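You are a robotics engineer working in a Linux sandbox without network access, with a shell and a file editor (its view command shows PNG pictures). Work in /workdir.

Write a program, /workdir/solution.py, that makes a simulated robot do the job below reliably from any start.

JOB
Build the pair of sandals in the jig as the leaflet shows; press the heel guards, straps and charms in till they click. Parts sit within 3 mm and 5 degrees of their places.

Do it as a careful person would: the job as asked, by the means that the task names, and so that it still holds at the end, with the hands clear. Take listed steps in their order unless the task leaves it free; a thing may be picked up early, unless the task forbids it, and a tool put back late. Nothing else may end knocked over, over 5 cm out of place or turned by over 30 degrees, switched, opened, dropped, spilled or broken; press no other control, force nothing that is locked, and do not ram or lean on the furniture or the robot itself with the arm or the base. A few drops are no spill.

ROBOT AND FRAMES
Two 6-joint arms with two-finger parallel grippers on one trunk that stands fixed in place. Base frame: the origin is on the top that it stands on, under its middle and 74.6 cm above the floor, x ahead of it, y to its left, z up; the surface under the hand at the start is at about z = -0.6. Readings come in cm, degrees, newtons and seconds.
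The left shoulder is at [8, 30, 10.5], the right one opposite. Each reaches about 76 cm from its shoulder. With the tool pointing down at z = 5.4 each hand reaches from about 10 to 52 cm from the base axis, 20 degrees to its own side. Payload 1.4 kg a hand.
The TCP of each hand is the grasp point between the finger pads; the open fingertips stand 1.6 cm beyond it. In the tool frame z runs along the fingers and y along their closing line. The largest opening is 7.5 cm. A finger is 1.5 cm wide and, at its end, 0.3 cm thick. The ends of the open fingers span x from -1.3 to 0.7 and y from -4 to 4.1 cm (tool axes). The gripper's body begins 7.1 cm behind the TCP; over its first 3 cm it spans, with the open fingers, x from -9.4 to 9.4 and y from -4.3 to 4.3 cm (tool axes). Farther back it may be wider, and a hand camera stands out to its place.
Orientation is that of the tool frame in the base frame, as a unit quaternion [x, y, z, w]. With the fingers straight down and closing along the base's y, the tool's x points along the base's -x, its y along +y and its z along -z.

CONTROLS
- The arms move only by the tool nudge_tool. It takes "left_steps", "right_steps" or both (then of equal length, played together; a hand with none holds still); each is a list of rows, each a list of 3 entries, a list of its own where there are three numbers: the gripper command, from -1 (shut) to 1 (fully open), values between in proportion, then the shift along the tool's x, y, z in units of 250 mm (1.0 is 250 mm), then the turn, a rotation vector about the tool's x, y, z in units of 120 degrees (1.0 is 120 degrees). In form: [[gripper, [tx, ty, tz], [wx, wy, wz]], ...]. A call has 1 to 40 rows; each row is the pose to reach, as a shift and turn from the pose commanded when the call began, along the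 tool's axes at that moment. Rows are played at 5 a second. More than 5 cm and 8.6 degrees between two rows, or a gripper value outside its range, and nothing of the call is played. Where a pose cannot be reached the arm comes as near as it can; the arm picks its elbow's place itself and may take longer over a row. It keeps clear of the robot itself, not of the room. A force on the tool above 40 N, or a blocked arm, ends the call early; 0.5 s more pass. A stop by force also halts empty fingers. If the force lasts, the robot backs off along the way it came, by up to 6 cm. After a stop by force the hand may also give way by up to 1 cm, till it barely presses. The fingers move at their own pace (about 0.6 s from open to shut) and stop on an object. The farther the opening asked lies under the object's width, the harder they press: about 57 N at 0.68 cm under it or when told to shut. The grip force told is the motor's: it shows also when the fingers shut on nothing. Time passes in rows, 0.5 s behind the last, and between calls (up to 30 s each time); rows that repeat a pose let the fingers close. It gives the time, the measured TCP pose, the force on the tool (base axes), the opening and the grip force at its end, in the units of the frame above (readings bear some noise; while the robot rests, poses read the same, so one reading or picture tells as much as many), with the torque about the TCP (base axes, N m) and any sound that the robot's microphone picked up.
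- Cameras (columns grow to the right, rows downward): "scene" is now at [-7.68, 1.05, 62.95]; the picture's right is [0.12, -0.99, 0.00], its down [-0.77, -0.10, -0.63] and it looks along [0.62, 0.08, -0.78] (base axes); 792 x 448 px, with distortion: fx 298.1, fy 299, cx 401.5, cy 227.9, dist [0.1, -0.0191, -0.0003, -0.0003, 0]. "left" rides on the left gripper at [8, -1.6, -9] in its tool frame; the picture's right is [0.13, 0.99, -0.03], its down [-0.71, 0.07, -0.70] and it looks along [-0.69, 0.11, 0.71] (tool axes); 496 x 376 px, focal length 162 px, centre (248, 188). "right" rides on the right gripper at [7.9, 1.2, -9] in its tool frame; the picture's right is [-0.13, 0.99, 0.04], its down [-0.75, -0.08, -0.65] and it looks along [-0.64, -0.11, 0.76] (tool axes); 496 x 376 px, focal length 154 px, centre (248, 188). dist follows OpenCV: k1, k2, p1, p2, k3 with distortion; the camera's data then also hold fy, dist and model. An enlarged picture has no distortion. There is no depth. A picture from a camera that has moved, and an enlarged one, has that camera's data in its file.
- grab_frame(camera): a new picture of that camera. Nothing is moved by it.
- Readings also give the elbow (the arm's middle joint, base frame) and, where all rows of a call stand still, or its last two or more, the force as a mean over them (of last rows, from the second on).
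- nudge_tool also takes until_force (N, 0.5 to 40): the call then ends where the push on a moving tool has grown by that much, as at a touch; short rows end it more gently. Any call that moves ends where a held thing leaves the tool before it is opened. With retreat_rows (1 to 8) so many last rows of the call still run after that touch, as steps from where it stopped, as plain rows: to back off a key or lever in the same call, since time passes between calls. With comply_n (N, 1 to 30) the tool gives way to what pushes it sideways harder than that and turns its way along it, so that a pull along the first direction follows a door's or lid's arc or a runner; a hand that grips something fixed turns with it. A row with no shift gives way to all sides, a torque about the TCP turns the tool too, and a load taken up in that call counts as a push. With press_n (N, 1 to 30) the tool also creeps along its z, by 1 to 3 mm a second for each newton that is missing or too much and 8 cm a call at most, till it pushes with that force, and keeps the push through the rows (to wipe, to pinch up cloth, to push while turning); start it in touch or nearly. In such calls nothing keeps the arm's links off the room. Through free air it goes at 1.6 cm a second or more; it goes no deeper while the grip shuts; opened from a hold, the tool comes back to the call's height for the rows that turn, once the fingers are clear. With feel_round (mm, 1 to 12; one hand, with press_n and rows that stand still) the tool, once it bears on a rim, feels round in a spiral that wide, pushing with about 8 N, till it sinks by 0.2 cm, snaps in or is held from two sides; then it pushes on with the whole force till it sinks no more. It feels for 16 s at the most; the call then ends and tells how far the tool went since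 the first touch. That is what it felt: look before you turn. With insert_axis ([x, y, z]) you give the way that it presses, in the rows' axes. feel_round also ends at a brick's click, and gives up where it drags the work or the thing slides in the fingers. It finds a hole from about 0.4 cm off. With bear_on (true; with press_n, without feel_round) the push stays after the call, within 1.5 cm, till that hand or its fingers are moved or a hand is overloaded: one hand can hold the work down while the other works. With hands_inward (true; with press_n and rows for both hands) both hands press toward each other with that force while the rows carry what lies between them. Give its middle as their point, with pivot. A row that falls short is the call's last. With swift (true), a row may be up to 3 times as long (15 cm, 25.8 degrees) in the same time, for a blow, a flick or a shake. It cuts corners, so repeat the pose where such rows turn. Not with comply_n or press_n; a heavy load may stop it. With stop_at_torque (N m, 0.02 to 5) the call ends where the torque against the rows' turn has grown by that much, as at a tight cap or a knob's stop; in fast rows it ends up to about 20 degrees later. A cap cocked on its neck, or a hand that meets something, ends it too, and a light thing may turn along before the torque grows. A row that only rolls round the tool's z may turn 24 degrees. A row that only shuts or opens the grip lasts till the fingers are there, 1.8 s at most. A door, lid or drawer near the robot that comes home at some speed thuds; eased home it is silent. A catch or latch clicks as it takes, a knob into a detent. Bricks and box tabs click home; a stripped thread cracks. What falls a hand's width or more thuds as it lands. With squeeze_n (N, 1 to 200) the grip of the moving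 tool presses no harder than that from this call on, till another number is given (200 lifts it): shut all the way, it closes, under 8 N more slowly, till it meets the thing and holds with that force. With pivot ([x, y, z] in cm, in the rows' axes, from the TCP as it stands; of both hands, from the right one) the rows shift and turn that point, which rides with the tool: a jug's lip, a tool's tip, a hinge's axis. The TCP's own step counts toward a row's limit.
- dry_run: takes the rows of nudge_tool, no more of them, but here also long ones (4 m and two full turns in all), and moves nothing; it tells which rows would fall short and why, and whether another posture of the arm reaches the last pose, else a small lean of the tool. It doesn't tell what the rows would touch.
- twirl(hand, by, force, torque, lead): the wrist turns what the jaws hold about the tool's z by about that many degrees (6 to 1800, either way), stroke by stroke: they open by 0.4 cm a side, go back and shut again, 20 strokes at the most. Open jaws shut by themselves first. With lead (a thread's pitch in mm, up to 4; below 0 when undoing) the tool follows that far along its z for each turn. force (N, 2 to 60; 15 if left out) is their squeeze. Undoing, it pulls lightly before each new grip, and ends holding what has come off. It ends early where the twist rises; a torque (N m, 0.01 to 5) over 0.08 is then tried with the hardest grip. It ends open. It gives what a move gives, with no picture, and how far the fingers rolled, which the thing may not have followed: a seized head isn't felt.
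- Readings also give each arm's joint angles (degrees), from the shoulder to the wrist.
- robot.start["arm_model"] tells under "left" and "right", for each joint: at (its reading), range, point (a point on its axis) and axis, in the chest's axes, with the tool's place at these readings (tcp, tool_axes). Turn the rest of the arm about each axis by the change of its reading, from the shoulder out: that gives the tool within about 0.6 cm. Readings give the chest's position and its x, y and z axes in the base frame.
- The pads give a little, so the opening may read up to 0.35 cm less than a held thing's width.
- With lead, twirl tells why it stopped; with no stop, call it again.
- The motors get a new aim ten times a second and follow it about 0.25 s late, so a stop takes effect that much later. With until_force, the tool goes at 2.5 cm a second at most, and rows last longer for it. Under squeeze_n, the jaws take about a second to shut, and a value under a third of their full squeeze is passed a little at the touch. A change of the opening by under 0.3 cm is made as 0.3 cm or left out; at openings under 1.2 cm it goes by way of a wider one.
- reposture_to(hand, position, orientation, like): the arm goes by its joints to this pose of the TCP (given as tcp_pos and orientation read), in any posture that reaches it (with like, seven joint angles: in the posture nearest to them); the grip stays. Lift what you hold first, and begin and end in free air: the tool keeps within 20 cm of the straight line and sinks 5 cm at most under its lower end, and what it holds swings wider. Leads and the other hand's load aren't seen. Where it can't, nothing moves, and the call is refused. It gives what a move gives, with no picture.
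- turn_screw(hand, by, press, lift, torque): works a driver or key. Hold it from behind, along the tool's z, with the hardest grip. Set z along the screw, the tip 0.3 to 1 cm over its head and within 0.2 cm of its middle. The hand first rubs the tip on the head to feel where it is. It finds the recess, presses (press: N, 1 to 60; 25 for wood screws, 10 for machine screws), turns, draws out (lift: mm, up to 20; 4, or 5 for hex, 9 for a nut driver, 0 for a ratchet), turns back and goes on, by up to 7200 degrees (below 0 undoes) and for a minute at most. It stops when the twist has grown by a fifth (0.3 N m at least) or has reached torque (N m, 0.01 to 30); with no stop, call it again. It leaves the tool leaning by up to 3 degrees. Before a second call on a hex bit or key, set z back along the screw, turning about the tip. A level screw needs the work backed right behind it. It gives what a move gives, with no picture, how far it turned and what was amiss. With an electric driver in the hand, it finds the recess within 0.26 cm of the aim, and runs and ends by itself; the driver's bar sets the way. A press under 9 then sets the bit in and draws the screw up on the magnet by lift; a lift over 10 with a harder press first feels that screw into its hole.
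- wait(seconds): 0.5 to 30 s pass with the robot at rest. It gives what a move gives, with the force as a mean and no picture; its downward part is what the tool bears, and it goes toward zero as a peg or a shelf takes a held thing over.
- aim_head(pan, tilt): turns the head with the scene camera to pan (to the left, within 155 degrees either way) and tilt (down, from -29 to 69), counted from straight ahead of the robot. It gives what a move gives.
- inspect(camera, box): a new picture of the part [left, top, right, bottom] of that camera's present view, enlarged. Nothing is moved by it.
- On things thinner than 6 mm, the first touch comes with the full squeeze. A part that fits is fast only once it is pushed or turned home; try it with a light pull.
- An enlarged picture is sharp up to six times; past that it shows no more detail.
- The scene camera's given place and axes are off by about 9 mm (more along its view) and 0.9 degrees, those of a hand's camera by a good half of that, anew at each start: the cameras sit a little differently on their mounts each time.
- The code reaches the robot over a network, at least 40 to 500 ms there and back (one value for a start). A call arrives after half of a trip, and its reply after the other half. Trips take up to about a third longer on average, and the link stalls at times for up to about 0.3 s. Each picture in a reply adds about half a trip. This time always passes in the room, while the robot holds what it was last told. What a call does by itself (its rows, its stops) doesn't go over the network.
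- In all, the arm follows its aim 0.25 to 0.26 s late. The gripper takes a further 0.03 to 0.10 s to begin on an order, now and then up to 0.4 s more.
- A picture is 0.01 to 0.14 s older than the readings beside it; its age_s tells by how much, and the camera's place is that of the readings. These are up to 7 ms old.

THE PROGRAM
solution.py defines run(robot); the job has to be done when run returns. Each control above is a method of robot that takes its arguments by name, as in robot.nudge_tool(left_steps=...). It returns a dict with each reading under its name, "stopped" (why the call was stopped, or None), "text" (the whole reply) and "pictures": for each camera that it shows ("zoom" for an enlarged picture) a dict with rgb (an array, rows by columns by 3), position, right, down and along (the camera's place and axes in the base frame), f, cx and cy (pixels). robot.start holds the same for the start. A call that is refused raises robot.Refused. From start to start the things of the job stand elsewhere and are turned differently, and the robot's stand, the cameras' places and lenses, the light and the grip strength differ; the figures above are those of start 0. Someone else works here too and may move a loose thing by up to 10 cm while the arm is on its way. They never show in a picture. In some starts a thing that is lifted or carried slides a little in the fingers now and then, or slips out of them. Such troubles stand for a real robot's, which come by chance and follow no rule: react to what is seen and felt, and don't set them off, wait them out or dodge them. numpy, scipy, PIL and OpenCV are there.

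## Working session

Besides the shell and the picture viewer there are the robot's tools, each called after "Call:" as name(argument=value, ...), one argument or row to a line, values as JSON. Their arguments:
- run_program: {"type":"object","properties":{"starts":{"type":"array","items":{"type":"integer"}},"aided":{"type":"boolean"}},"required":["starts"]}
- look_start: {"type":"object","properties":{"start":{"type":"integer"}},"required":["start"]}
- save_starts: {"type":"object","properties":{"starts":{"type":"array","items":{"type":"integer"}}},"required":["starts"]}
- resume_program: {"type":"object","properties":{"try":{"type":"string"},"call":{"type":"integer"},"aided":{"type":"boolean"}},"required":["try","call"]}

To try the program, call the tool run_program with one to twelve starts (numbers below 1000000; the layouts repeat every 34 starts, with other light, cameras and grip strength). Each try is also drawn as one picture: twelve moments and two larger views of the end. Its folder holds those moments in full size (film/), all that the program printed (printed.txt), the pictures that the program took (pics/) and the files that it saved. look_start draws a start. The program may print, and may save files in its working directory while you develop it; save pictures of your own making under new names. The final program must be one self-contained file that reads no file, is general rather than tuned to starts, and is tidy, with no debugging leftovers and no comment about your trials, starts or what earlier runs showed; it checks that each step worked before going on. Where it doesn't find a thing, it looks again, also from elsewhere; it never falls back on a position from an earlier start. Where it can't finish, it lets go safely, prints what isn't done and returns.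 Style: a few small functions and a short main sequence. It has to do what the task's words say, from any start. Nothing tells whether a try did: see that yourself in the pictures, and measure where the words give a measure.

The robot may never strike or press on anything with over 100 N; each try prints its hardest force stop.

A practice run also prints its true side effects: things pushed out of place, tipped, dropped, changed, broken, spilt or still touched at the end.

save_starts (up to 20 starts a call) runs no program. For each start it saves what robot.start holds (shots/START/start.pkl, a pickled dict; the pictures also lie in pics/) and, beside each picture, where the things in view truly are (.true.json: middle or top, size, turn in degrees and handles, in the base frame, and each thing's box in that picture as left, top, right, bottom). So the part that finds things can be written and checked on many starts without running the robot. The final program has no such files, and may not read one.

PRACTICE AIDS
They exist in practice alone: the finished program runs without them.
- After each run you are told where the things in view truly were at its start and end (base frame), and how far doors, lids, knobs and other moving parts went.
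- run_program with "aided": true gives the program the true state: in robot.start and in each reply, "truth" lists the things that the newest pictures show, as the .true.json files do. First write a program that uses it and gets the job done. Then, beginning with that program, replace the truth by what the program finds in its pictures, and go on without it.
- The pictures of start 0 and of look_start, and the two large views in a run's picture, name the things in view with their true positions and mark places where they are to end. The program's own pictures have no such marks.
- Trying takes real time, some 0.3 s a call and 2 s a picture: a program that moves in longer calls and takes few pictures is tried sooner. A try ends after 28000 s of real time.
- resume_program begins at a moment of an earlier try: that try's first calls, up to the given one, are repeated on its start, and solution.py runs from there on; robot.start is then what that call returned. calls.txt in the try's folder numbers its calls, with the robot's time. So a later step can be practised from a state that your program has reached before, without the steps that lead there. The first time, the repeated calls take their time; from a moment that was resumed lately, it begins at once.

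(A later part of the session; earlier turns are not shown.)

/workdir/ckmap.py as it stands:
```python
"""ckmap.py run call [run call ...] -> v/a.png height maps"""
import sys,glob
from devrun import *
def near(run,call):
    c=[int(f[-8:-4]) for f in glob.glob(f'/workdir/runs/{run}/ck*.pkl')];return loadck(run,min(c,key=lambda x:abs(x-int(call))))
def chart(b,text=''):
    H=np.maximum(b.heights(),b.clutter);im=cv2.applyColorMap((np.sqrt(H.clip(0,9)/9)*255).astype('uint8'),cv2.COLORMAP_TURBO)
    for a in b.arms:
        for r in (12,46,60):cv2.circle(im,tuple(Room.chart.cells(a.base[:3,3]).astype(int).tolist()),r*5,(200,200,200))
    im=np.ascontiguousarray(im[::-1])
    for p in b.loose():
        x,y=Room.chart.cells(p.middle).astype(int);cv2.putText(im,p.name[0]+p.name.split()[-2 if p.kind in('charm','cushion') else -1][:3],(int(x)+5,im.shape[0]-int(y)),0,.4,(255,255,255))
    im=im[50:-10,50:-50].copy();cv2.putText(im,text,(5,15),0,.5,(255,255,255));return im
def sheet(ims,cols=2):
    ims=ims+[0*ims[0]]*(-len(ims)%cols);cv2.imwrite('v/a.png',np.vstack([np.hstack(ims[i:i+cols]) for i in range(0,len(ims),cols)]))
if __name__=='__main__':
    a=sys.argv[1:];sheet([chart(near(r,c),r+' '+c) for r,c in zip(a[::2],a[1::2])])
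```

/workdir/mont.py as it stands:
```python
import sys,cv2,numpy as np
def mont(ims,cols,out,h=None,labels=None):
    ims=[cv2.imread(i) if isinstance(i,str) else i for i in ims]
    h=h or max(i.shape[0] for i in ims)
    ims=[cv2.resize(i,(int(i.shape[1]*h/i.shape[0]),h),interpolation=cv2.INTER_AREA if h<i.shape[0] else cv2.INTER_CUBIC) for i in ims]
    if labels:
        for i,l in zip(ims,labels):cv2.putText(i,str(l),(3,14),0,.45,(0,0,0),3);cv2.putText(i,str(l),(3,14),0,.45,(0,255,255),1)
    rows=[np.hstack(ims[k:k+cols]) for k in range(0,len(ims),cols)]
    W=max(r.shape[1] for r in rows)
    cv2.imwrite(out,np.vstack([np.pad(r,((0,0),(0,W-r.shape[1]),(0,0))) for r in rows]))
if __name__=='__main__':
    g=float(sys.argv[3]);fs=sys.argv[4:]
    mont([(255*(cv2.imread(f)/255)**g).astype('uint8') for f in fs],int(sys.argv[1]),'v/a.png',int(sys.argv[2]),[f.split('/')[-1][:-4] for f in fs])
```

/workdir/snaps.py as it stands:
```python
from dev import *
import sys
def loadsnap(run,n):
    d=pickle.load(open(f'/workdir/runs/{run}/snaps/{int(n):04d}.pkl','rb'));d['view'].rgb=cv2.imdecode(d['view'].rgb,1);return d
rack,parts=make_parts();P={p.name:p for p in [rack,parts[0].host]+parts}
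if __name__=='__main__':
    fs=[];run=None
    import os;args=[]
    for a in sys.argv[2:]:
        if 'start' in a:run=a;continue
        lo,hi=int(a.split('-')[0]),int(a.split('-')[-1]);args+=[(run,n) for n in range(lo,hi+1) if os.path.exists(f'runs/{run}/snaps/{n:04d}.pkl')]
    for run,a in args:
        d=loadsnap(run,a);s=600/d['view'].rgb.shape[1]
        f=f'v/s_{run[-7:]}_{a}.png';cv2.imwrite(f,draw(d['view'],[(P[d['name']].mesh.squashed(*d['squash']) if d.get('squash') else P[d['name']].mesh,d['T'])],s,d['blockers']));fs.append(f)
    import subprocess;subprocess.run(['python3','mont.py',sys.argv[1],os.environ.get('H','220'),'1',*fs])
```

Call:
run_program(
  starts=[577,574,546,569,550,545,573,553,555,565,560,557],
)

```text
start 577: the program ran to its end; ended at 2807 s after 1141 calls; force stops 0; side effects: none; picture: runs/064_start577/film.png
truly, at the start (base frame, cm): left-foot sandal sole middle [25.7, 40.0, 1.0], turned 119.0 degrees; round heel cushion middle [36.5, -18.3, 0.3], turned -53.0 degrees; square toe cushion middle [19.9, -8.9, 0.3], turned 162.0 degrees; left-foot footbed middle [35.1, 18.2, 0.4], turned -28.0 degrees; right-foot sandal sole middle [14.9, -46.3, 1.0], turned 141.0 degrees; round heel cushion middle [22.6, -23.2, 0.3], turned -158.0 degrees; square toe cushion middle [44.1, 21.9, 0.3], turned -82.0 degrees; right-foot footbed middle [49.3, -23.8, 0.4], turned 34.0 degrees; orange heel guard middle [14.3, 2.5, 1.0], turned 126.0 degrees; orange sandal strap middle [65.0, -10.0, 2.3], turned 45.0 degrees; yellow star charm middle [57.9, 4.2, 0.7], turned 116.0 degrees; blue ball charm middle [54.2, 17.0, 0.7], turned 87.0 degrees; white cloud charm middle [57.9, -8.7, 0.5], turned -151.0 degrees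; teal heel guard middle [12.1, -13.6, 1.0], turned 104.0 degrees; teal sandal strap middle [49.8, 31.1, 2.3], turned 131.0 degrees; purple flower charm middle [53.3, 11.6, 0.7], turned 50.0 degrees
truly, at the end (base frame, cm): left-foot sandal sole middle [38.0, 2.5, 1.4], turned -98.0 degrees; left-foot footbed middle [38.2, 2.4, 2.4], turned -97.0 degrees; right-foot sandal sole middle [36.7, -7.6, 1.4], turned -99.0 degrees; square toe cushion middle [39.9, -7.9, 1.5], turned -98.0 degrees; right-foot footbed middle [36.9, -7.5, 2.4], turned -99.0 degrees; orange heel guard middle [31.0, 3.4, 3.0], turned -98.0 degrees; orange sandal strap middle [41.0, 2.1, 3.5], turned -98.0 degrees; yellow star charm middle [42.8, 1.8, 5.9], turned 118.0 degrees; blue ball charm middle [41.0, 2.1, 5.9], turned 20.0 degrees; white cloud charm middle [39.2, 2.3, 5.9], turned -96.0 degrees; teal heel guard middle [29.7, -6.5, 3.0], turned -98.0 degrees; teal sandal strap middle [39.6, -8.0, 3.5], turned -98.0 degrees; purple flower charm middle [41.6, -8.2, 5.9], turned -98.0 degrees; red heart charm middle [39.6, -8.0, 5.9], turned -98.0 degrees; green diamond charm middle [37.8, -7.7, 5.9], turned 81.0 degrees

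start 574: the program ran to its end; ended at 2791 s after 1138 calls; force stops 0; side effects: none; picture: runs/064_start574/film.png
truly, at the start (base frame, cm): left-foot sandal sole middle [33.4, -27.0, 1.0], turned -83.0 degrees; round heel cushion middle [19.1, 18.9, 0.4], turned -29.0 degrees; square toe cushion middle [20.8, 36.3, 0.4], turned -130.0 degrees; left-foot footbed middle [47.6, 46.7, 0.4], turned 77.0 degrees; right-foot sandal sole middle [40.9, 61.9, 1.0], turned -134.0 degrees; round heel cushion middle [28.5, 1.2, 0.4], turned -16.0 degrees; square toe cushion middle [13.9, 26.2, 0.4], turned 72.0 degrees; right-foot footbed middle [45.5, -14.0, 0.4], turned 74.0 degrees; orange heel guard middle [14.5, 45.7, 1.0], turned -97.0 degrees; orange sandal strap middle [52.1, 34.0, 2.3], turned -68.0 degrees; yellow star charm middle [60.2, 5.2, 0.7], turned -23.0 degrees; blue ball charm middle [25.9, 22.8, 0.7], turned -54.0 degrees; white cloud charm middle [60.4, 11.2, 0.5], turned 154.0 degrees; teal heel guard middle [62.6, 23.1, 1.0], turned -89.0 degrees; teal sandal strap middle [28.0, -15.0, 2.3], turned -106.0 degrees; purple flower charm middle [29.2, 33.9, 0.7], turned 133.0 degrees
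truly, at the end (base frame, cm): left-foot sandal sole middle [40.2, 23.5, 1.4], turned -101.0 degrees; left-foot footbed middle [40.4, 23.4, 2.4], turned -101.0 degrees; right-foot sandal sole middle [38.5, 13.6, 1.4], turned -101.0 degrees; right-foot footbed middle [38.7, 13.6, 2.4], turned -101.0 degrees; orange heel guard middle [33.3, 24.7, 3.0], turned -100.0 degrees; orange sandal strap middle [43.2, 22.9, 3.5], turned -101.0 degrees; yellow star charm middle [45.0, 22.5, 5.9], turned 116.0 degrees; blue ball charm middle [43.2, 22.9, 5.9], turned 10.0 degrees; white cloud charm middle [41.4, 23.2, 5.9], turned -102.0 degrees; teal heel guard middle [31.6, 15.0, 3.0], turned -100.0 degrees; teal sandal strap middle [41.5, 13.1, 3.5], turned -101.0 degrees; purple flower charm middle [43.4, 12.7, 5.9], turned -173.0 degrees; red heart charm middle [41.5, 13.1, 5.9], turned -102.0 degrees; green diamond charm middle [39.6, 13.5, 5.9], turned -101.0 degrees

start 546: the program ran to its end; ended at 2857 s after 1181 calls; force stops 0; side effects: none; picture: runs/064_start546/film.png
truly, at the start (base frame, cm): left-foot sandal sole middle [23.2, 21.2, 0.6], turned -83.0 degrees; round heel cushion middle [36.2, -0.4, 0.0], turned -148.0 degrees; square toe cushion middle [11.4, -16.7, 0.0], turned -47.0 degrees; left-foot footbed middle [35.7, 8.7, 0.0], turned -73.0 degrees; right-foot sandal sole middle [47.9, -54.4, 0.6], turned -81.0 degrees; round heel cushion middle [21.4, -41.7, 0.0], turned 3.0 degrees; square toe cushion middle [53.9, -32.5, 0.0], turned -64.0 degrees; right-foot footbed middle [44.6, -40.1, 0.0], turned -57.0 degrees; orange heel guard middle [39.1, -32.0, 0.7], turned 87.0 degrees; orange sandal strap middle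 [21.5, -18.1, 1.9], turned -150.0 degrees; yellow star charm middle [64.8, -13.4, 0.3], turned -118.0 degrees; blue ball charm middle [13.9, -5.0, 0.3], turned -30.0 degrees; white cloud charm middle [52.0, -5.1, 0.1], turned -73.0 degrees; teal heel guard middle [50.6, -61.1, 0.7], turned 5.0 degrees; teal sandal strap middle [64.7, -33.9, 1.9], turned 170.0 degrees; purple flower charm middle [51.3, -28.6, 0.3], turned -56.0 degrees
truly, at the end (base frame, cm): left-foot sandal sole middle [39.8, -11.0, 1.0], turned -75.0 degrees; left-foot footbed middle [40.0, -10.9, 2.0], turned -75.0 degrees; right-foot sandal sole middle [42.4, -20.7, 1.0], turned -74.0 degrees; right-foot footbed middle [42.6, -20.6, 2.0], turned -75.0 degrees; orange heel guard middle [33.0, -12.8, 2.6], turned -76.0 degrees; orange sandal strap middle [42.7, -10.2, 3.1], turned -75.0 degrees; yellow star charm middle [44.6, -9.8, 5.5], turned -147.0 degrees; blue ball charm middle [42.7, -10.2, 5.5], turned -92.0 degrees; white cloud charm middle [41.0, -10.7, 5.5], turned -77.0 degrees; teal heel guard middle [35.6, -22.6, 2.6], turned -75.0 degrees; teal sandal strap middle [45.3, -19.9, 3.1], turned -75.0 degrees; purple flower charm middle [47.1, -19.3, 5.5], turned -4.0 degrees; red heart charm middle [45.3, -19.9, 5.5], turned -75.0 degrees; green diamond charm middle [43.4, -20.4, 5.5], turned 15.0 degrees

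start 569: the program ran to its end; ended at 2407 s after 1084 calls; force stops 0; side effects: none; picture: runs/064_start569/film.png
truly, at the start (base frame, cm): left-foot sandal sole middle [34.4, 56.4, 0.4], turned 82.0 degrees; round heel cushion middle [22.9, 5.7, -0.2], turned 115.0 degrees; square toe cushion middle [15.0, 6.5, -0.2], turned -147.0 degrees; left-foot footbed middle [16.2, -16.1, -0.2], turned -22.0 degrees; right-foot sandal sole middle [46.8, -30.7, 0.4], turned 115.0 degrees; round heel cushion middle [29.1, -3.6, -0.2], turned -55.0 degrees; square toe cushion middle [44.4, -11.5, -0.2], turned -99.0 degrees; right-foot footbed middle [42.7, 35.7, -0.2], turned -71.0 degrees; orange heel guard middle [36.2, -8.4, 0.5], turned 56.0 degrees; orange sandal strap middle [60.7, 4.6, 1.7], turned -34.0 degrees; yellow star charm middle [48.6, -12.9, 0.1], turned 147.0 degrees; blue ball charm middle [58.0, -3.8, 0.1], turned 26.0 degrees; white cloud charm middle [23.1, 12.8, -0.1], turned -152.0 degrees; teal heel guard middle [20.4, 21.1, 0.5], turned -152.0 degrees; teal sandal strap middle [27.4, 33.4, 1.7], turned -63.0 degrees; purple flower charm middle [50.4, 5.8, 0.0], turned 155.0 degrees
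truly, at the end (base frame, cm): left-foot sandal sole middle [39.5, 17.3, 0.8], turned -96.0 degrees; left-foot footbed middle [39.8, 17.2, 1.8], turned -96.0 degrees; right-foot sandal sole middle [38.7, 7.3, 0.8], turned -96.0 degrees; right-foot footbed middle [38.9, 7.4, 1.8], turned -96.0 degrees; orange heel guard middle [32.5, 18.0, 2.4], turned -95.0 degrees; orange sandal strap middle [42.5, 16.9, 2.9], turned -95.0 degrees; yellow star charm middle [44.4, 16.6, 5.4], turned -168.0 degrees; blue ball charm middle [42.5, 16.9, 5.4], turned 50.0 degrees; white cloud charm middle [40.7, 17.1, 5.4], turned -96.0 degrees; teal heel guard middle [31.7, 8.0, 2.4], turned -95.0 degrees; teal sandal strap middle [41.7, 7.0, 2.9], turned -96.0 degrees; purple flower charm middle [43.6, 6.8, 5.4], turned 120.0 degrees; red heart charm middle [41.7, 7.0, 5.4], turned -96.0 degrees; green diamond charm middle [39.8, 7.2, 5.4], turned 173.0 degrees

start 550: the program ran to its end; ended at 2473 s after 1116 calls; force stops 0; side effects: none; picture: runs/064_start550/film.png
truly, at the start (base frame, cm): left-foot sandal sole middle [42.9, 46.2, 0.4], turned -106.0 degrees; round heel cushion middle [29.2, 19.8, -0.3], turned -80.0 degrees; square toe cushion middle [34.0, 15.5, -0.3], turned 101.0 degrees; left-foot footbed middle [26.0, -31.7, -0.2], turned 111.0 degrees; right-foot sandal sole middle [50.3, -40.9, 0.4], turned 116.0 degrees; round heel cushion middle [10.3, 11.8, -0.3], turned -117.0 degrees; square toe cushion middle [20.0, -18.1, -0.3], turned -13.0 degrees; right-foot footbed middle [23.9, 28.6, -0.2], turned -86.0 degrees; orange heel guard middle [15.6, 8.5, 0.4], turned 111.0 degrees; orange sandal strap middle [38.4, 24.5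, 1.6], turned -131.0 degrees; yellow star charm middle [49.3, 17.2, 0.0], turned 16.0 degrees; blue ball charm middle [56.3, -4.5, 0.0], turned 10.0 degrees; white cloud charm middle [36.1, -19.2, -0.1], turned -69.0 degrees; teal heel guard middle [18.6, -3.3, 0.4], turned 111.0 degrees; teal sandal strap middle [42.8, -19.6, 1.6], turned 34.0 degrees; purple flower charm middle [58.5, -19.0, 0.0], turned 174.0 degrees
truly, at the end (base frame, cm): left-foot sandal sole middle [38.0, 7.8, 0.8], turned -90.0 degrees; square toe cushion middle [41.2, 7.7, 0.9], turned 90.0 degrees; left-foot footbed middle [38.2, 7.7, 1.8], turned -90.0 degrees; right-foot sandal sole middle [38.1, -2.4, 0.8], turned -89.0 degrees; right-foot footbed middle [38.3, -2.4, 1.8], turned -90.0 degrees; orange heel guard middle [30.9, 7.7, 2.3], turned -88.0 degrees; orange sandal strap middle [41.0, 7.7, 2.8], turned -89.0 degrees; yellow star charm middle [42.9, 7.8, 5.3], turned -17.0 degrees; blue ball charm middle [41.0, 7.7, 5.3], turned 42.0 degrees; white cloud charm middle [39.1, 7.7, 5.3], turned -89.0 degrees; teal heel guard middle [31.1, -2.4, 2.3], turned -88.0 degrees; teal sandal strap middle [41.1, -2.3, 2.8], turned -89.0 degrees; purple flower charm middle [43.1, -2.2, 5.3], turned -19.0 degrees; red heart charm middle [41.1, -2.3, 5.3], turned -90.0 degrees; green diamond charm middle [39.2, -2.3, 5.3], turned -179.0 degrees

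start 545: the program ran to its end; ended at 2563 s after 1165 calls; force stops 0; side effects: none; picture: runs/064_start545/film.png
truly, at the start (base frame, cm): left-foot sandal sole middle [28.3, -39.8, 0.4], turned -111.0 degrees; round heel cushion middle [10.3, 4.8, -0.3], turned 33.0 degrees; square toe cushion middle [25.4, -19.5, -0.3], turned 25.0 degrees; left-foot footbed middle [32.7, 31.8, -0.2], turned -106.0 degrees; right-foot sandal sole middle [32.1, 45.2, 0.4], turned 136.0 degrees; round heel cushion middle [19.5, 23.3, -0.3], turned -7.0 degrees; square toe cushion middle [21.3, -7.4, -0.3], turned 34.0 degrees; right-foot footbed middle [-2.2, -14.2, -0.2], turned 34.0 degrees; orange heel guard middle [40.8, -29.9, 0.4], turned -48.0 degrees; orange sandal strap middle [34.4, -23.5, 1.6], turned 70.0 degrees; yellow star charm middle [17.5, 13.3, 0.0], turned -158.0 degrees; blue ball charm middle [39.1, -12.4, 0.0], turned -146.0 degrees; white cloud charm middle [29.9, 1.7, 0.3], turned 31.0 degrees; teal heel guard middle [7.5, 17.1, 0.4], turned -176.0 degrees; teal sandal strap middle [45.8, 29.8, 1.6], turned 94.0 degrees; purple flower charm middle [54.3, 4.1, 0.0], turned -1.0 degrees
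truly, at the end (base frame, cm): left-foot sandal sole middle [31.7, 9.0, 0.8], turned -97.0 degrees; left-foot footbed middle [31.7, 9.0, 1.8], turned -97.0 degrees; right-foot sandal sole middle [30.6, -1.0, 0.8], turned -96.0 degrees; right-foot footbed middle [30.8, -1.0, 1.8], turned -97.0 degrees; orange heel guard middle [24.7, 9.8, 2.4], turned -97.0 degrees; orange sandal strap middle [34.6, 8.6, 2.9], turned -97.0 degrees; yellow star charm middle [36.6, 8.3, 5.3], turned -169.0 degrees; blue ball charm middle [34.6, 8.6, 5.3], turned -122.0 degrees; white cloud charm middle [32.8, 8.8, 5.3], turned -97.0 degrees; teal heel guard middle [23.6, -0.2, 2.4], turned -96.0 degrees; teal sandal strap middle [33.6, -1.3, 2.9], turned -97.0 degrees; purple flower charm middle [35.4, -1.6, 5.3], turned 120.0 degrees; red heart charm middle [33.5, -1.3, 5.3], turned -96.0 degrees; green diamond charm middle [31.7, -1.1, 5.3], turned 83.0 degrees

start 573: the program ran to its end; ended at 2838 s after 1227 calls; force stops 1, the hardest at 40 N; side effects: none; picture: runs/064_start573/film.png
truly, at the start (base frame, cm): left-foot sandal sole middle [25.0, 20.7, 0.8], turned -38.0 degrees; round heel cushion middle [21.9, -6.2, 0.2], turned 41.0 degrees; square toe cushion middle [4.7, -12.1, 0.2], turned -62.0 degrees; left-foot footbed middle [39.8, 8.6, 0.2], turned -66.0 degrees; right-foot sandal sole middle [44.5, -60.4, 0.8], turned 69.0 degrees; round heel cushion middle [13.7, -13.3, 0.2], turned 83.0 degrees; square toe cushion middle [60.9, -28.5, 0.2], turned -87.0 degrees; right-foot footbed middle [42.6, -40.3, 0.2], turned -78.0 degrees; orange heel guard middle [17.7, 9.8, 0.9], turned -116.0 degrees; orange sandal strap middle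 [43.0, 20.1, 2.1], turned -158.0 degrees; yellow star charm middle [56.5, -36.5, 0.5], turned -86.0 degrees; blue ball charm middle [38.6, -23.6, 0.9], turned -120.0 degrees; white cloud charm middle [64.2, -18.3, 0.3], turned 47.0 degrees; teal heel guard middle [23.9, -32.9, 0.9], turned 101.0 degrees; teal sandal strap middle [18.0, -23.8, 2.1], turned 71.0 degrees; purple flower charm middle [48.0, -1.6, 0.5], turned 174.0 degrees
truly, at the end (base frame, cm): left-foot sandal sole middle [36.6, -11.8, 1.2], turned -81.0 degrees; left-foot footbed middle [36.8, -11.8, 2.2], turned -81.0 degrees; right-foot sandal sole middle [38.0, -21.7, 1.2], turned -81.0 degrees; square toe cushion middle [41.2, -21.2, 1.4], turned 100.0 degrees; right-foot footbed middle [38.2, -21.7, 2.2], turned -81.0 degrees; orange heel guard middle [29.6, -12.9, 2.8], turned -81.0 degrees; orange sandal strap middle [39.6, -11.3, 3.3], turned -82.0 degrees; yellow star charm middle [41.4, -11.0, 5.8], turned 62.0 degrees; blue ball charm middle [39.6, -11.3, 5.8], turned 167.0 degrees; white cloud charm middle [37.7, -11.6, 5.8], turned -82.0 degrees; teal heel guard middle [31.1, -22.8, 2.8], turned -81.0 degrees; teal sandal strap middle [41.0, -21.2, 3.3], turned -80.0 degrees; purple flower charm middle [42.9, -20.9, 5.8], turned -153.0 degrees; red heart charm middle [41.0, -21.2, 5.8], turned -81.0 degrees; green diamond charm middle [39.1, -21.5, 5.8], turned -170.0 degrees

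start 553: the program ran to its end; ended at 3140 s after 1292 calls; force stops 0; side effects: none; picture: runs/064_start553/film.png
truly, at the start (base frame, cm): left-foot sandal sole middle [55.0, -31.1, 0.1], turned 17.0 degrees; round heel cushion middle [17.7, 13.9, -0.6], turned -138.0 degrees; square toe cushion middle [20.5, -1.0, -0.6], turned 65.0 degrees; left-foot footbed middle [13.6, 46.0, -0.5], turned 169.0 degrees; right-foot sandal sole middle [31.0, 36.7, 0.1], turned -87.0 degrees; round heel cushion middle [43.3, -22.3, -0.6], turned 76.0 degrees; square toe cushion middle [14.6, 30.7, -0.6], turned 31.0 degrees; right-foot footbed middle [23.1, -20.5, -0.5], turned -113.0 degrees; orange heel guard middle [60.6, 7.4, 0.1], turned 147.0 degrees; orange sandal strap middle [39.1, 29.7, 1.3], turned -164.0 degrees; yellow star charm middle [26.6, -6.0, -0.3], turned 94.0 degrees; blue ball charm middle [38.1, 4.9, 0.1], turned 149.0 degrees; white cloud charm middle [47.7, 17.2, -0.4], turned -130.0 degrees; teal heel guard middle [59.5, -11.3, 0.1], turned 14.0 degrees; teal sandal strap middle [20.5, -37.0, 1.3], turned 93.0 degrees; red heart charm middle [61.5, -5.0, -0.2], turned -64.0 degrees
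truly, at the end (base frame, cm): left-foot sandal sole middle [36.1, 14.4, 0.5], turned -79.0 degrees; left-foot footbed middle [36.4, 14.4, 1.5], turned -79.0 degrees; right-foot sandal sole middle [38.1, 4.5, 0.5], turned -79.0 degrees; right-foot footbed middle [38.3, 4.6, 1.5], turned -79.0 degrees; orange heel guard middle [29.2, 13.0, 2.1], turned -78.0 degrees; orange sandal strap middle [39.1, 15.0, 2.6], turned -79.0 degrees; yellow star charm middle [40.9, 15.4, 5.0], turned 67.0 degrees; blue ball charm middle [39.1, 15.0, 5.0], turned 61.0 degrees; white cloud charm middle [37.3, 14.6, 5.0], turned -79.0 degrees; teal heel guard middle [31.2, 3.3, 2.1], turned -80.0 degrees; teal sandal strap middle [41.1, 5.1, 2.6], turned -79.0 degrees; purple flower charm middle [42.9, 5.4, 5.0], turned 137.0 degrees; red heart charm middle [41.1, 5.1, 5.0], turned -79.0 degrees; green diamond charm middle [39.2, 4.8, 5.0], turned -169.0 degrees; leaflet middle [53.6, 49.7, 12.3], turned -86.0 degrees

start 555: the program ran to its end; ended at 1243 s after 441 calls; force stops 0; side effects: none; picture: runs/064_start555/film.png
truly, at the start (base frame, cm): left-foot sandal sole middle [23.8, -26.5, 0.3], turned -165.0 degrees; round heel cushion middle [22.6, 21.4, -0.4], turned 46.0 degrees; square toe cushion middle [40.9, 34.1, -0.4], turned -26.0 degrees; left-foot footbed middle [36.1, 49.4, -0.3], turned -81.0 degrees; right-foot sandal sole middle [41.8, 62.0, 0.3], turned 85.0 degrees; round heel cushion middle [20.1, 4.2, -0.4], turned 12.0 degrees; square toe cushion middle [18.2, 25.1, -0.4], turned 176.0 degrees; right-foot footbed middle [34.5, -11.9, -0.3], turned 0.0 degrees; orange heel guard middle [22.6, 38.1, 0.3], turned 20.0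 degrees; orange sandal strap middle [55.8, 32.4, 1.5], turned 31.0 degrees; yellow star charm middle [65.4, 7.2, -0.1], turned 85.0 degrees; blue ball charm middle [54.8, 25.6, -0.1], turned -77.0 degrees; white cloud charm middle [25.4, 30.5, -0.2], turned 95.0 degrees; teal heel guard middle [62.0, 3.2, 0.3], turned 102.0 degrees; teal sandal strap middle [47.1, -11.7, 1.5], turned -162.0 degrees; purple flower charm middle [46.3, 10.4, 0.3], turned -11.0 degrees
truly, at the end (base frame, cm): left-foot sandal sole middle [23.8, -26.5, 0.3], turned -165.0 degrees; round heel cushion middle [22.6, 21.4, -0.4], turned 46.0 degrees; square toe cushion middle [40.9, 34.1, -0.4], turned -26.0 degrees; left-foot footbed middle [36.1, 49.4, -0.3], turned -81.0 degrees; right-foot sandal sole middle [41.8, 62.0, 0.3], turned 85.0 degrees; round heel cushion middle [20.1, 4.2, -0.4], turned 12.0 degrees; square toe cushion middle [18.2, 25.1, -0.4], turned 176.0 degrees; right-foot footbed middle [34.5, -11.9, -0.3], turned 0.0 degrees; orange heel guard middle [22.6, 38.1, 0.3], turned 20.0 degrees; orange sandal strap middle [55.8, 32.4, 1.5], turned 31.0 degrees; yellow star charm middle [24.9, -4.9, -0.1], turned -150.0 degrees; blue ball charm middle [25.0, 6.2, 0.0], turned -148.0 degrees; white cloud charm middle [25.4, 30.5, -0.2], turned 95.0 degrees; teal heel guard middle [67.3, 0.4, 0.3], turned 105.0 degrees; teal sandal strap middle [47.1, -11.7, 1.5], turned -162.0 degrees; purple flower charm middle [17.8, 57.2, -0.1], turned 61.0 degrees
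Stopped: no hand gets at the teal heel guard. Not fitted: left sole, right sole, left round cushion, left square cushion, right round cushion, right square cushion, left footbed, right footbed, orange heel guard, teal heel guard, orange strap, teal strap, white cloud charm, blue ball charm, yellow star charm, green diamond charm, red heart charm, purple flower charm.

start 565: the program ran to its end; ended at 2839 s after 1261 calls; force stops 0; side effects: none; picture: runs/064_start565/film.png
truly, at the start (base frame, cm): left-foot sandal sole middle [52.4, -40.3, 0.4], turned -171.0 degrees; round heel cushion middle [16.1, 12.1, -0.3], turned 171.0 degrees; square toe cushion middle [38.0, 24.0, -0.3], turned -77.0 degrees; left-foot footbed middle [24.0, 26.4, -0.2], turned -98.0 degrees; round heel cushion middle [14.9, -27.4, -0.3], turned -49.0 degrees; square toe cushion middle [12.4, 2.8, -0.3], turned -1.0 degrees; right-foot footbed middle [32.3, -29.2, -0.2], turned -42.0 degrees; orange heel guard middle [58.7, -8.6, 0.4], turned -160.0 degrees; orange sandal strap middle [55.6, 10.2, 1.6], turned 122.0 degrees; yellow star charm middle [25.2, 19.2, 0.0], turned -30.0 degrees; blue ball charm middle [41.6, -8.8, 0.0], turned -161.0 degrees; white cloud charm middle [25.5, -19.7, -0.1], turned -168.0 degrees; teal heel guard middle [17.1, -1.7, 0.4], turned -159.0 degrees; teal sandal strap middle [37.8, 34.1, 1.6], turned -155.0 degrees; purple flower charm middle [56.6, -1.7, 0.0], turned 55.0 degrees; red heart charm middle [29.0, -10.9, 0.1], turned 58.0 degrees
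truly, at the end (base frame, cm): left-foot sandal sole middle [32.4, 8.2, 0.8], turned -78.0 degrees; square toe cushion middle [37.5, -1.0, 0.9], turned -78.0 degrees; left-foot footbed middle [32.6, 8.3, 1.8], turned -78.0 degrees; right-foot sandal sole middle [34.4, -1.6, 0.8], turned -79.0 degrees; right-foot footbed middle [34.6, -1.5, 1.8], turned -78.0 degrees; orange heel guard middle [25.5, 6.7, 2.4], turned -78.0 degrees; orange sandal strap middle [35.4, 8.8, 2.9], turned -78.0 degrees; yellow star charm middle [37.2, 9.1, 5.3], turned 137.0 degrees; blue ball charm middle [35.4, 8.8, 5.3], turned 131.0 degrees; white cloud charm middle [33.6, 8.4, 5.3], turned -78.0 degrees; teal heel guard middle [27.5, -3.0, 2.4], turned -79.0 degrees; teal sandal strap middle [37.3, -1.0, 2.9], turned -78.0 degrees; purple flower charm middle [39.2, -0.6, 5.3], turned -7.0 degrees; red heart charm middle [37.3, -1.0, 5.3], turned -78.0 degrees; green diamond charm middle [35.5, -1.4, 5.3], turned 12.0 degrees; leaflet middle [52.7, 41.9, 12.6], turned -78.0 degrees

start 560: the program ran to its end; ended at 2431 s after 1094 calls; force stops 1, the hardest at 40 N; side effects: none; picture: runs/064_start560/film.png
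truly, at the start (base frame, cm): left-foot sandal sole middle [47.0, -32.8, 0.2], turned 126.0 degrees; round heel cushion middle [24.0, -39.2, -0.5], turned -24.0 degrees; square toe cushion middle [16.3, -1.8, -0.5], turned 158.0 degrees; left-foot footbed middle [34.2, 27.8, -0.4], turned 71.0 degrees; right-foot sandal sole middle [33.5, 40.5, 0.2], turned -57.0 degrees; round heel cushion middle [11.0, -5.6, -0.5], turned 40.0 degrees; square toe cushion middle [28.5, 16.9, -0.5], turned -36.0 degrees; right-foot footbed middle [18.7, -26.9, -0.4], turned 173.0 degrees; orange heel guard middle [39.7, -44.8, 0.2], turned -46.0 degrees; orange sandal strap middle [40.7, 18.5, 1.4], turned 109.0 degrees; yellow star charm middle [28.0, -14.0, -0.2], turned 173.0 degrees; blue ball charm middle [61.3, 0.2, -0.2], turned 164.0 degrees; white cloud charm middle [16.1, 8.8, -0.3], turned -146.0 degrees; teal heel guard middle [8.2, 14.4, 0.2], turned -81.0 degrees; teal sandal strap middle [32.4, -30.1, 1.4], turned 49.0 degrees; purple flower charm middle [33.6, 16.2, -0.2], turned -53.0 degrees
truly, at the end (base frame, cm): left-foot sandal sole middle [33.7, 4.6, 0.6], turned -93.0 degrees; left-foot footbed middle [33.9, 4.5, 1.6], turned -93.0 degrees; right-foot sandal sole middle [33.2, -5.5, 0.6], turned -93.0 degrees; square toe cushion middle [36.5, -5.6, 0.7], turned -93.0 degrees; right-foot footbed middle [33.4, -5.4, 1.6], turned -93.0 degrees; orange heel guard middle [26.7, 4.9, 2.1], turned -93.0 degrees; orange sandal strap middle [36.7, 4.4, 2.6], turned -93.0 degrees; yellow star charm middle [38.6, 4.4, 5.1], turned -21.0 degrees; blue ball charm middle [36.7, 4.4, 5.1], turned -142.0 degrees; white cloud charm middle [34.9, 4.5, 5.1], turned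 -93.0 degrees; teal heel guard middle [26.2, -5.0, 2.1], turned -93.0 degrees; teal sandal strap middle [36.2, -5.6, 2.6], turned -93.0 degrees; purple flower charm middle [38.1, -5.6, 5.1], turned -19.0 degrees; red heart charm middle [36.2, -5.6, 5.1], turned -93.0 degrees; green diamond charm middle [34.3, -5.5, 5.1], turned -3.0 degrees

start 557: the program ran to its end; ended at 2340 s after 990 calls; force stops 0; side effects: none; picture: runs/064_start557/film.png
truly, at the start (base frame, cm): left-foot sandal sole middle [21.7, -11.1, 0.2], turned 72.0 degrees; round heel cushion middle [14.7, 22.4, -0.5], turned 13.0 degrees; square toe cushion middle [30.0, -2.2, -0.5], turned -127.0 degrees; left-foot footbed middle [21.7, 50.5, -0.4], turned -88.0 degrees; right-foot sandal sole middle [26.1, 67.8, 0.2], turned -157.0 degrees; round heel cushion middle [16.1, 32.8, -0.5], turned 33.0 degrees; right-foot footbed middle [40.7, -5.8, -0.4], turned -85.0 degrees; orange heel guard middle [13.7, 9.9, 0.2], turned -93.0 degrees; orange sandal strap middle [26.4, -25.5, 1.4], turned -175.0 degrees; yellow star charm middle [40.7, 8.7, -0.2], turned 36.0 degrees; blue ball charm middle [57.7, 22.5, -0.2], turned 24.0 degrees; white cloud charm middle [18.8, 49.8, 0.6], turned 130.0 degrees; teal heel guard middle [12.4, 43.5, 0.2], turned 72.0 degrees; teal sandal strap middle [40.8, 43.2, 1.4], turned -128.0 degrees; purple flower charm middle [31.2, 44.9, -0.2], turned -29.0 degrees; red heart charm middle [36.2, 18.4, 0.2], turned 146.0 degrees
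truly, at the end (base frame, cm): left-foot sandal sole middle [33.9, 28.0, 0.6], turned -90.0 degrees; left-foot footbed middle [34.1, 28.0, 1.6], turned -90.0 degrees; right-foot sandal sole middle [34.1, 17.9, 0.6], turned -90.0 degrees; right-foot footbed middle [34.3, 18.0, 1.6], turned -90.0 degrees; orange heel guard middle [26.9, 28.0, 2.2], turned -91.0 degrees; orange sandal strap middle [37.0, 27.9, 2.7], turned -90.0 degrees; yellow star charm middle [38.9, 28.0, 5.1], turned -17.0 degrees; blue ball charm middle [37.0, 27.9, 5.1], turned 61.0 degrees; white cloud charm middle [35.1, 27.9, 5.1], turned -90.0 degrees; teal heel guard middle [27.1, 17.9, 2.2], turned -90.0 degrees; teal sandal strap middle [37.1, 18.0, 2.7], turned -90.0 degrees; purple flower charm middle [39.0, 18.0, 5.1], turned -18.0 degrees; red heart charm middle [37.1, 18.0, 5.1], turned -91.0 degrees; green diamond charm middle [35.2, 18.0, 5.1], turned 0.0 degrees
```

```bash
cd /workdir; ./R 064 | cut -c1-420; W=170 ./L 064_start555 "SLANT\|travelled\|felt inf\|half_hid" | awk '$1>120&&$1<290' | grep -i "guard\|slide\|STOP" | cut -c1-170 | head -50
```

```text
545 1165 O<gone@116>|wclo l|gdia a|wclo a<moved@167>a|bbal a|pflo a|||lrou D<moved@310>D.m|lsqu D...m||rsqu D...m||rhea a|rfoo a<sit@491>D.m|ogua aaD.mm|lfoo m|tgua aaD.mmF|rfoo m|tgua aaD.mm|rfoo m|||wclo a...D..m|||gdia D.......m|rhea aD........mm|
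546 1181 O|rhea a|wclo a|ysta a|||||||gdia a||rfoo D....m|ogua aD.mmF|lfoo m|ogua aaD.mm|lfoo m|tgua aD.mmF|rfoo m|tgua aaD.mm|rfoo m||tstr a<sit@831>D.mm|wclo a...D..m|bbal D....m||||
550 1116 O|rhea a|ysta a|bbal a|gdia a|pflo a|||||||||ogua aaD.mm|lfoo mmm|tgua aaD.mm|rfoo m||tstr aD..m<seat@742>D.mm|wclo a...aaa<moved@865>a...D...m||ysta D.....m|||pflo D.....m
553 1292 O|lfoo l|pflo lll|bbal a|wclo a|rhea a|ogua a<moved@215><gone@229>l|||||||pflo a|||ogua aD.mmF|lfoo mm|ogua aaD.mm|lfoo mm|tgua aaD...mmF|rfoo m|tgua aaD...mm|rfoo m|||wclo a<moved@1035>a...D.m|||||
555 441 O|pflo a|bbal a<sit@156>|tgua a<moved@172><gone@187>l|ysta a<reach@199>a<moved@207>SSSa|tgua S<nohand@299><nohand@304><nohand@306><nohand@310><nohand@314><nohand@317><nohand@320><nohand@325><nohand@328><nohand@331><nohand@336><nohand@339><nohand@342><nohand@347><nohand@349><nohand@353><nohand@357><nohand@360><nohand@363><nohand@368><nohand@372><nohand@375><nohand@380><nohand@382><nohand@386><nohand@390><nohan
557 990 O|tgua lll|rhea a|bbal a|gdia a|||||||wclo a|||ogua a<drop@506>aD.mm|lfoo m||rfoo m|||wclo aaaa..D.m||||rhea D...m|
560 1094 O|rhea a|gdia a|bbal a|lsol SaD.m|||||||rfoo D<short@454>D<short@465>D.mm<seat@507>mmm||lfoo m|tgua aD.mmF|rfoo m|tgua aaD.mm|rfoo m|||wclo aa...D.m|||gdia D....m|rhea aD...m|
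565 1261 O|pflo a|ogua a|ostr a|gdia a<moved@204>Sa|||||||||ogua a<drop@511>D.mmF|lfoo mmm|ogua aaD.mm|lfoo m|tgua aD..mmF|rfoo mmm|tgua aaD.mm|rfoo m|||wclo aa<moved@968>a...D..m||ysta D...m|gdia aD....m|rhea a<moved@1167><gone@1175>laD.m|
569 1084 O|gdia Sa|pflo a<moved@170><gone@178>la|bbal a|ostr a|||lrou D<moved@348>D.m||||lfoo aD<moved@488>D..m||ogua aaD.mm|lfoo mm|tgua aaD.mm|rfoo m|||wclo a...D.m|||gdia aaD.m||
573 1227 O|bbal a|rhea a<moved@148>a|pflo a<moved@177>a|rsqu a|wclo a<moved@240>a<moved@252>Sa<moved@276>a<moved@282>a<miss@304>Sa<moved@331>a|||||||||ogua aD.mmF|lfoo mm|ogua aaD.mm|lfoo m|tgua aaD.mm|rfoo m|||wclo a..D.m||ysta D<moved@1024>D..mm|||
574 1138 O|tgua Sa<sit@151>la<sit@171>la<sit@192>|wclo a<moved@212>a<moved@233>a|ysta a||rsol <gone@343>llD.m|||||lfoo aD.m<seat@550>mm||ogua aD.mmF|lfoo m|ogua aa<sit@705>laD.mm|lfoo m||rfoo m|||wclo a.D..m|||||
577 1141 O|pflo a|bbal a|ysta a|wclo a<miss@211>a<miss@227>a|ostr a<miss@267>a|||||||||ogua aaD.mmF|lfoo mm|ogua aaD.mm|lfoo m||rfoo m|ostr D...mm|||bbal D...m||||
164 == teal guard real 303 cpu 39
164 aside teal guard right 23.36 None [27.28 -20.99] tilt 89.95 .0 tool 44.95 45.0 pad [.01 2.28] w 4.89 5.99
171 refit teal guard .13 [.21 -.06 -.01 .18 -1.61 -3.7]
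172 rec teal guard .31 [3.63 .19 -1.68 84.28 151.26 -5.64] tilt 93.19 low 1.19 
172 TROUBLE teal guard the teal guard has moved
176 rec teal guard .04 [1.01 3.34 -.24 4.14 -5.65 -31.41] tilt 93.2 low .08 
184 rec teal guard .09 [3.92 -.23 -2.12 -82.57 60.27 -89.91] tilt 2.11 low .77 
187 rec teal guard .36 [.06 1.56 .78 .36 -4.4 -13.07] tilt 88.99 low 1.29 
187 TROUBLE teal guard the teal guard is not where it was seen
192 rec teal guard .88 [.26 .12 -.22 1.02 -1.18 -.58] tilt 90.26 low .18 
220 slide felt .43 tip .43
236 slide felt .23 tip .23
250 slide felt -.05 tip -.05
280 == teal guard real 520 cpu 67
280 shove teal guard left [8.7 27.86 1.04] [3.48 -.93 .] 40.29 side .63 axis .54
287 refit teal guard .67 [-.15 -.43 .29 -.09 -1.64 .01]
```

```bash
cd /workdir; W=170 ./L 064_start555 "SLANT\|travelled\|felt inf\|half_hid" | awk '$1>186&&$1<322' | cut -c1-150;  H=230 python3 snaps.py 6 064_start555 171 192 213 229 243 287 299 304 306 >/dev/null; cp v/a.png v/b.png; python3 ckmap.py 064_start555 304
```

```text
187 rec teal guard .36 [.06 1.56 .78 .36 -4.4 -13.07] tilt 88.99 low 1.29 
187 TROUBLE teal guard the teal guard is not where it was seen
189 look_over [8.59 22.43 .] []
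192 rec teal guard .88 [.26 .12 -.22 1.02 -1.18 -.58] tilt 90.26 low .18 
192 == yellow star real 362 cpu 44
192 aside yellow star left 18.3 None [25.65 -11.99] tilt .0 .0 tool 42.0 42.0 pad [-.39 1.61] w 1.65 2.75
195 refit yellow star .84 [.02 .19 .44 .75 .16 .27]
198 felt .3 
199 refit yellow star .82 [-.06 .13 -.01 -3.06 -.58 -.26]
199 TROUBLE yellow star the left arm cannot reach there
199 aside yellow star left 21.55 None [25.11 -11.75] tilt .0 .0 tool 42.0 42.0 pad [-.39 1.61] w 1.65 2.75
202 refit yellow star .3 [.01 .13 -.29 1.42 1.74 9.15]
203 rec yellow star .71 [.06 .17 .48 1.14 -.03 -.09] tilt 1.14 low .48 
206 felt .33 
207 refit yellow star .34 [.82 .18 .02 -1.44 -1.27 -2.81]
207 TROUBLE yellow star the yellow star has moved
211 rec yellow star .8 [.56 .45 .59 -79.13 51.54 -61.67] tilt 88.43 low .45 
211 shove yellow star left [4.68 25.7 .75] [4.15 -7.19 .] 35.8 side -.51 axis .22
217 refit yellow star .75 [-.35 -.06 .21 .62 .15 1.]
220 slide felt .43 tip .43
227 rec yellow star .06 [-.04 -1.94 .22 8.48 6.76 -4.28] tilt 94.03 low .31 
228 rec yellow star .77 [2.5 -.77 -.12 -63.81 -37.11 19.22] tilt 89.51 low .09 
228 shove yellow star left [7.58 23.51 .75] [7.5 -7.5 .] 38.25 side -.54 axis .06
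231 refit yellow star .85 [-.56 -.21 .13 -.06 1.19 .35]
236 slide felt .23 tip .23
243 rec yellow star .04 [-.74 -1.33 -.01 89.08 88.46 -109.28] tilt 169.36 low -.09 
244 rec yellow star .82 [1.33 .77 -.17 -31.52 -67.68 38.58] tilt 89.4 low -.04 
244 shove yellow star left [9.39 22.92 .75] [6.22 -6.22 .] 43.18 side -.65 axis .66
247 refit yellow star .74 [.02 .03 -.03 1.03 .71 .67]
250 slide felt -.05 tip -.05
257 rec yellow star .13 [-1.82 1.91 .56 87.3 -37.01 119.38] tilt 92.23 low .49 
258 rec yellow star .73 [1.73 -1.78 -.06 -26.78 -67.57 -32.64] tilt 89.45 low -.09 
258 aside yellow star left 31.87 None [24.4 -11.84] tilt 90.0 90.0 tool 36.96 36.96 pad [.63 1.48] w 1.65 2.75
263 refit yellow star .87 [-.04 .03 .32 1.38 -.81 -.5]
269 gripped yellow star width 1.48 of 1.65 force 51.0 [. -. . -.02 -.05 .08]
271 refit yellow star .82 [.04 -.02 -.22 -1.71 .74 .33]
271 put yellow star None 1.52 lean .0 grasp off [.14 .06 .01 -.22 -1.57 .31]
274 refit yellow star .79 [.05 .06 -.02 .39 -.85 .48]
280 rec yellow star .88 [-.04 -.09 -.22 -53.19 -48.05 -.66] tilt 89.55 low -.22 
280 == teal guard real 520 cpu 67
280 shove teal guard left [8.7 27.86 1.04] [3.48 -.93 .] 40.29 side .63 axis .54
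287 refit teal guard .67 [-.15 -.43 .29 -.09 -1.64 .01]
293 slide felt .28 tip .28
299 rec teal guard .78 [1.19 -1.8 .22 -1.78 -1.65 -169.86] tilt 90.0 low .5 
299 TROUBLE teal guard no hand gets at the teal guard
304 rec teal guard .91 [.38 .36 .01 -1.17 2.32 -.37] tilt 90.02 low .0 
304 TROUBLE teal guard no hand gets at the teal guard
306 rec teal guard .88 [.15 .01 .21 -1.03 2.51 -.04] tilt 90.23 low .18 
306 TROUBLE teal guard no hand gets at the teal guard
310 rec teal guard .78 [.05 -.03 .09 -.96 2.46 -.08] tilt 90.27 low .06 
310 TROUBLE teal guard no hand gets at the teal guard
314 rec teal guard .92 [-.07 .13 .01 -1.21 2.3 .11] tilt 89.97 low .0 
314 TROUBLE teal guard no hand gets at the teal guard
317 rec teal guard .78 [.21 -.17 . -1.28 2.73 -.17] tilt 90.1 low -.01 
317 TROUBLE teal guard no hand gets at the teal guard
320 rec teal guard .87 [1.66 -3.08 .01 -22.89 -11.14 -178.01] tilt 89.7 low .0 
320 TROUBLE teal guard no hand gets at the teal guard
```

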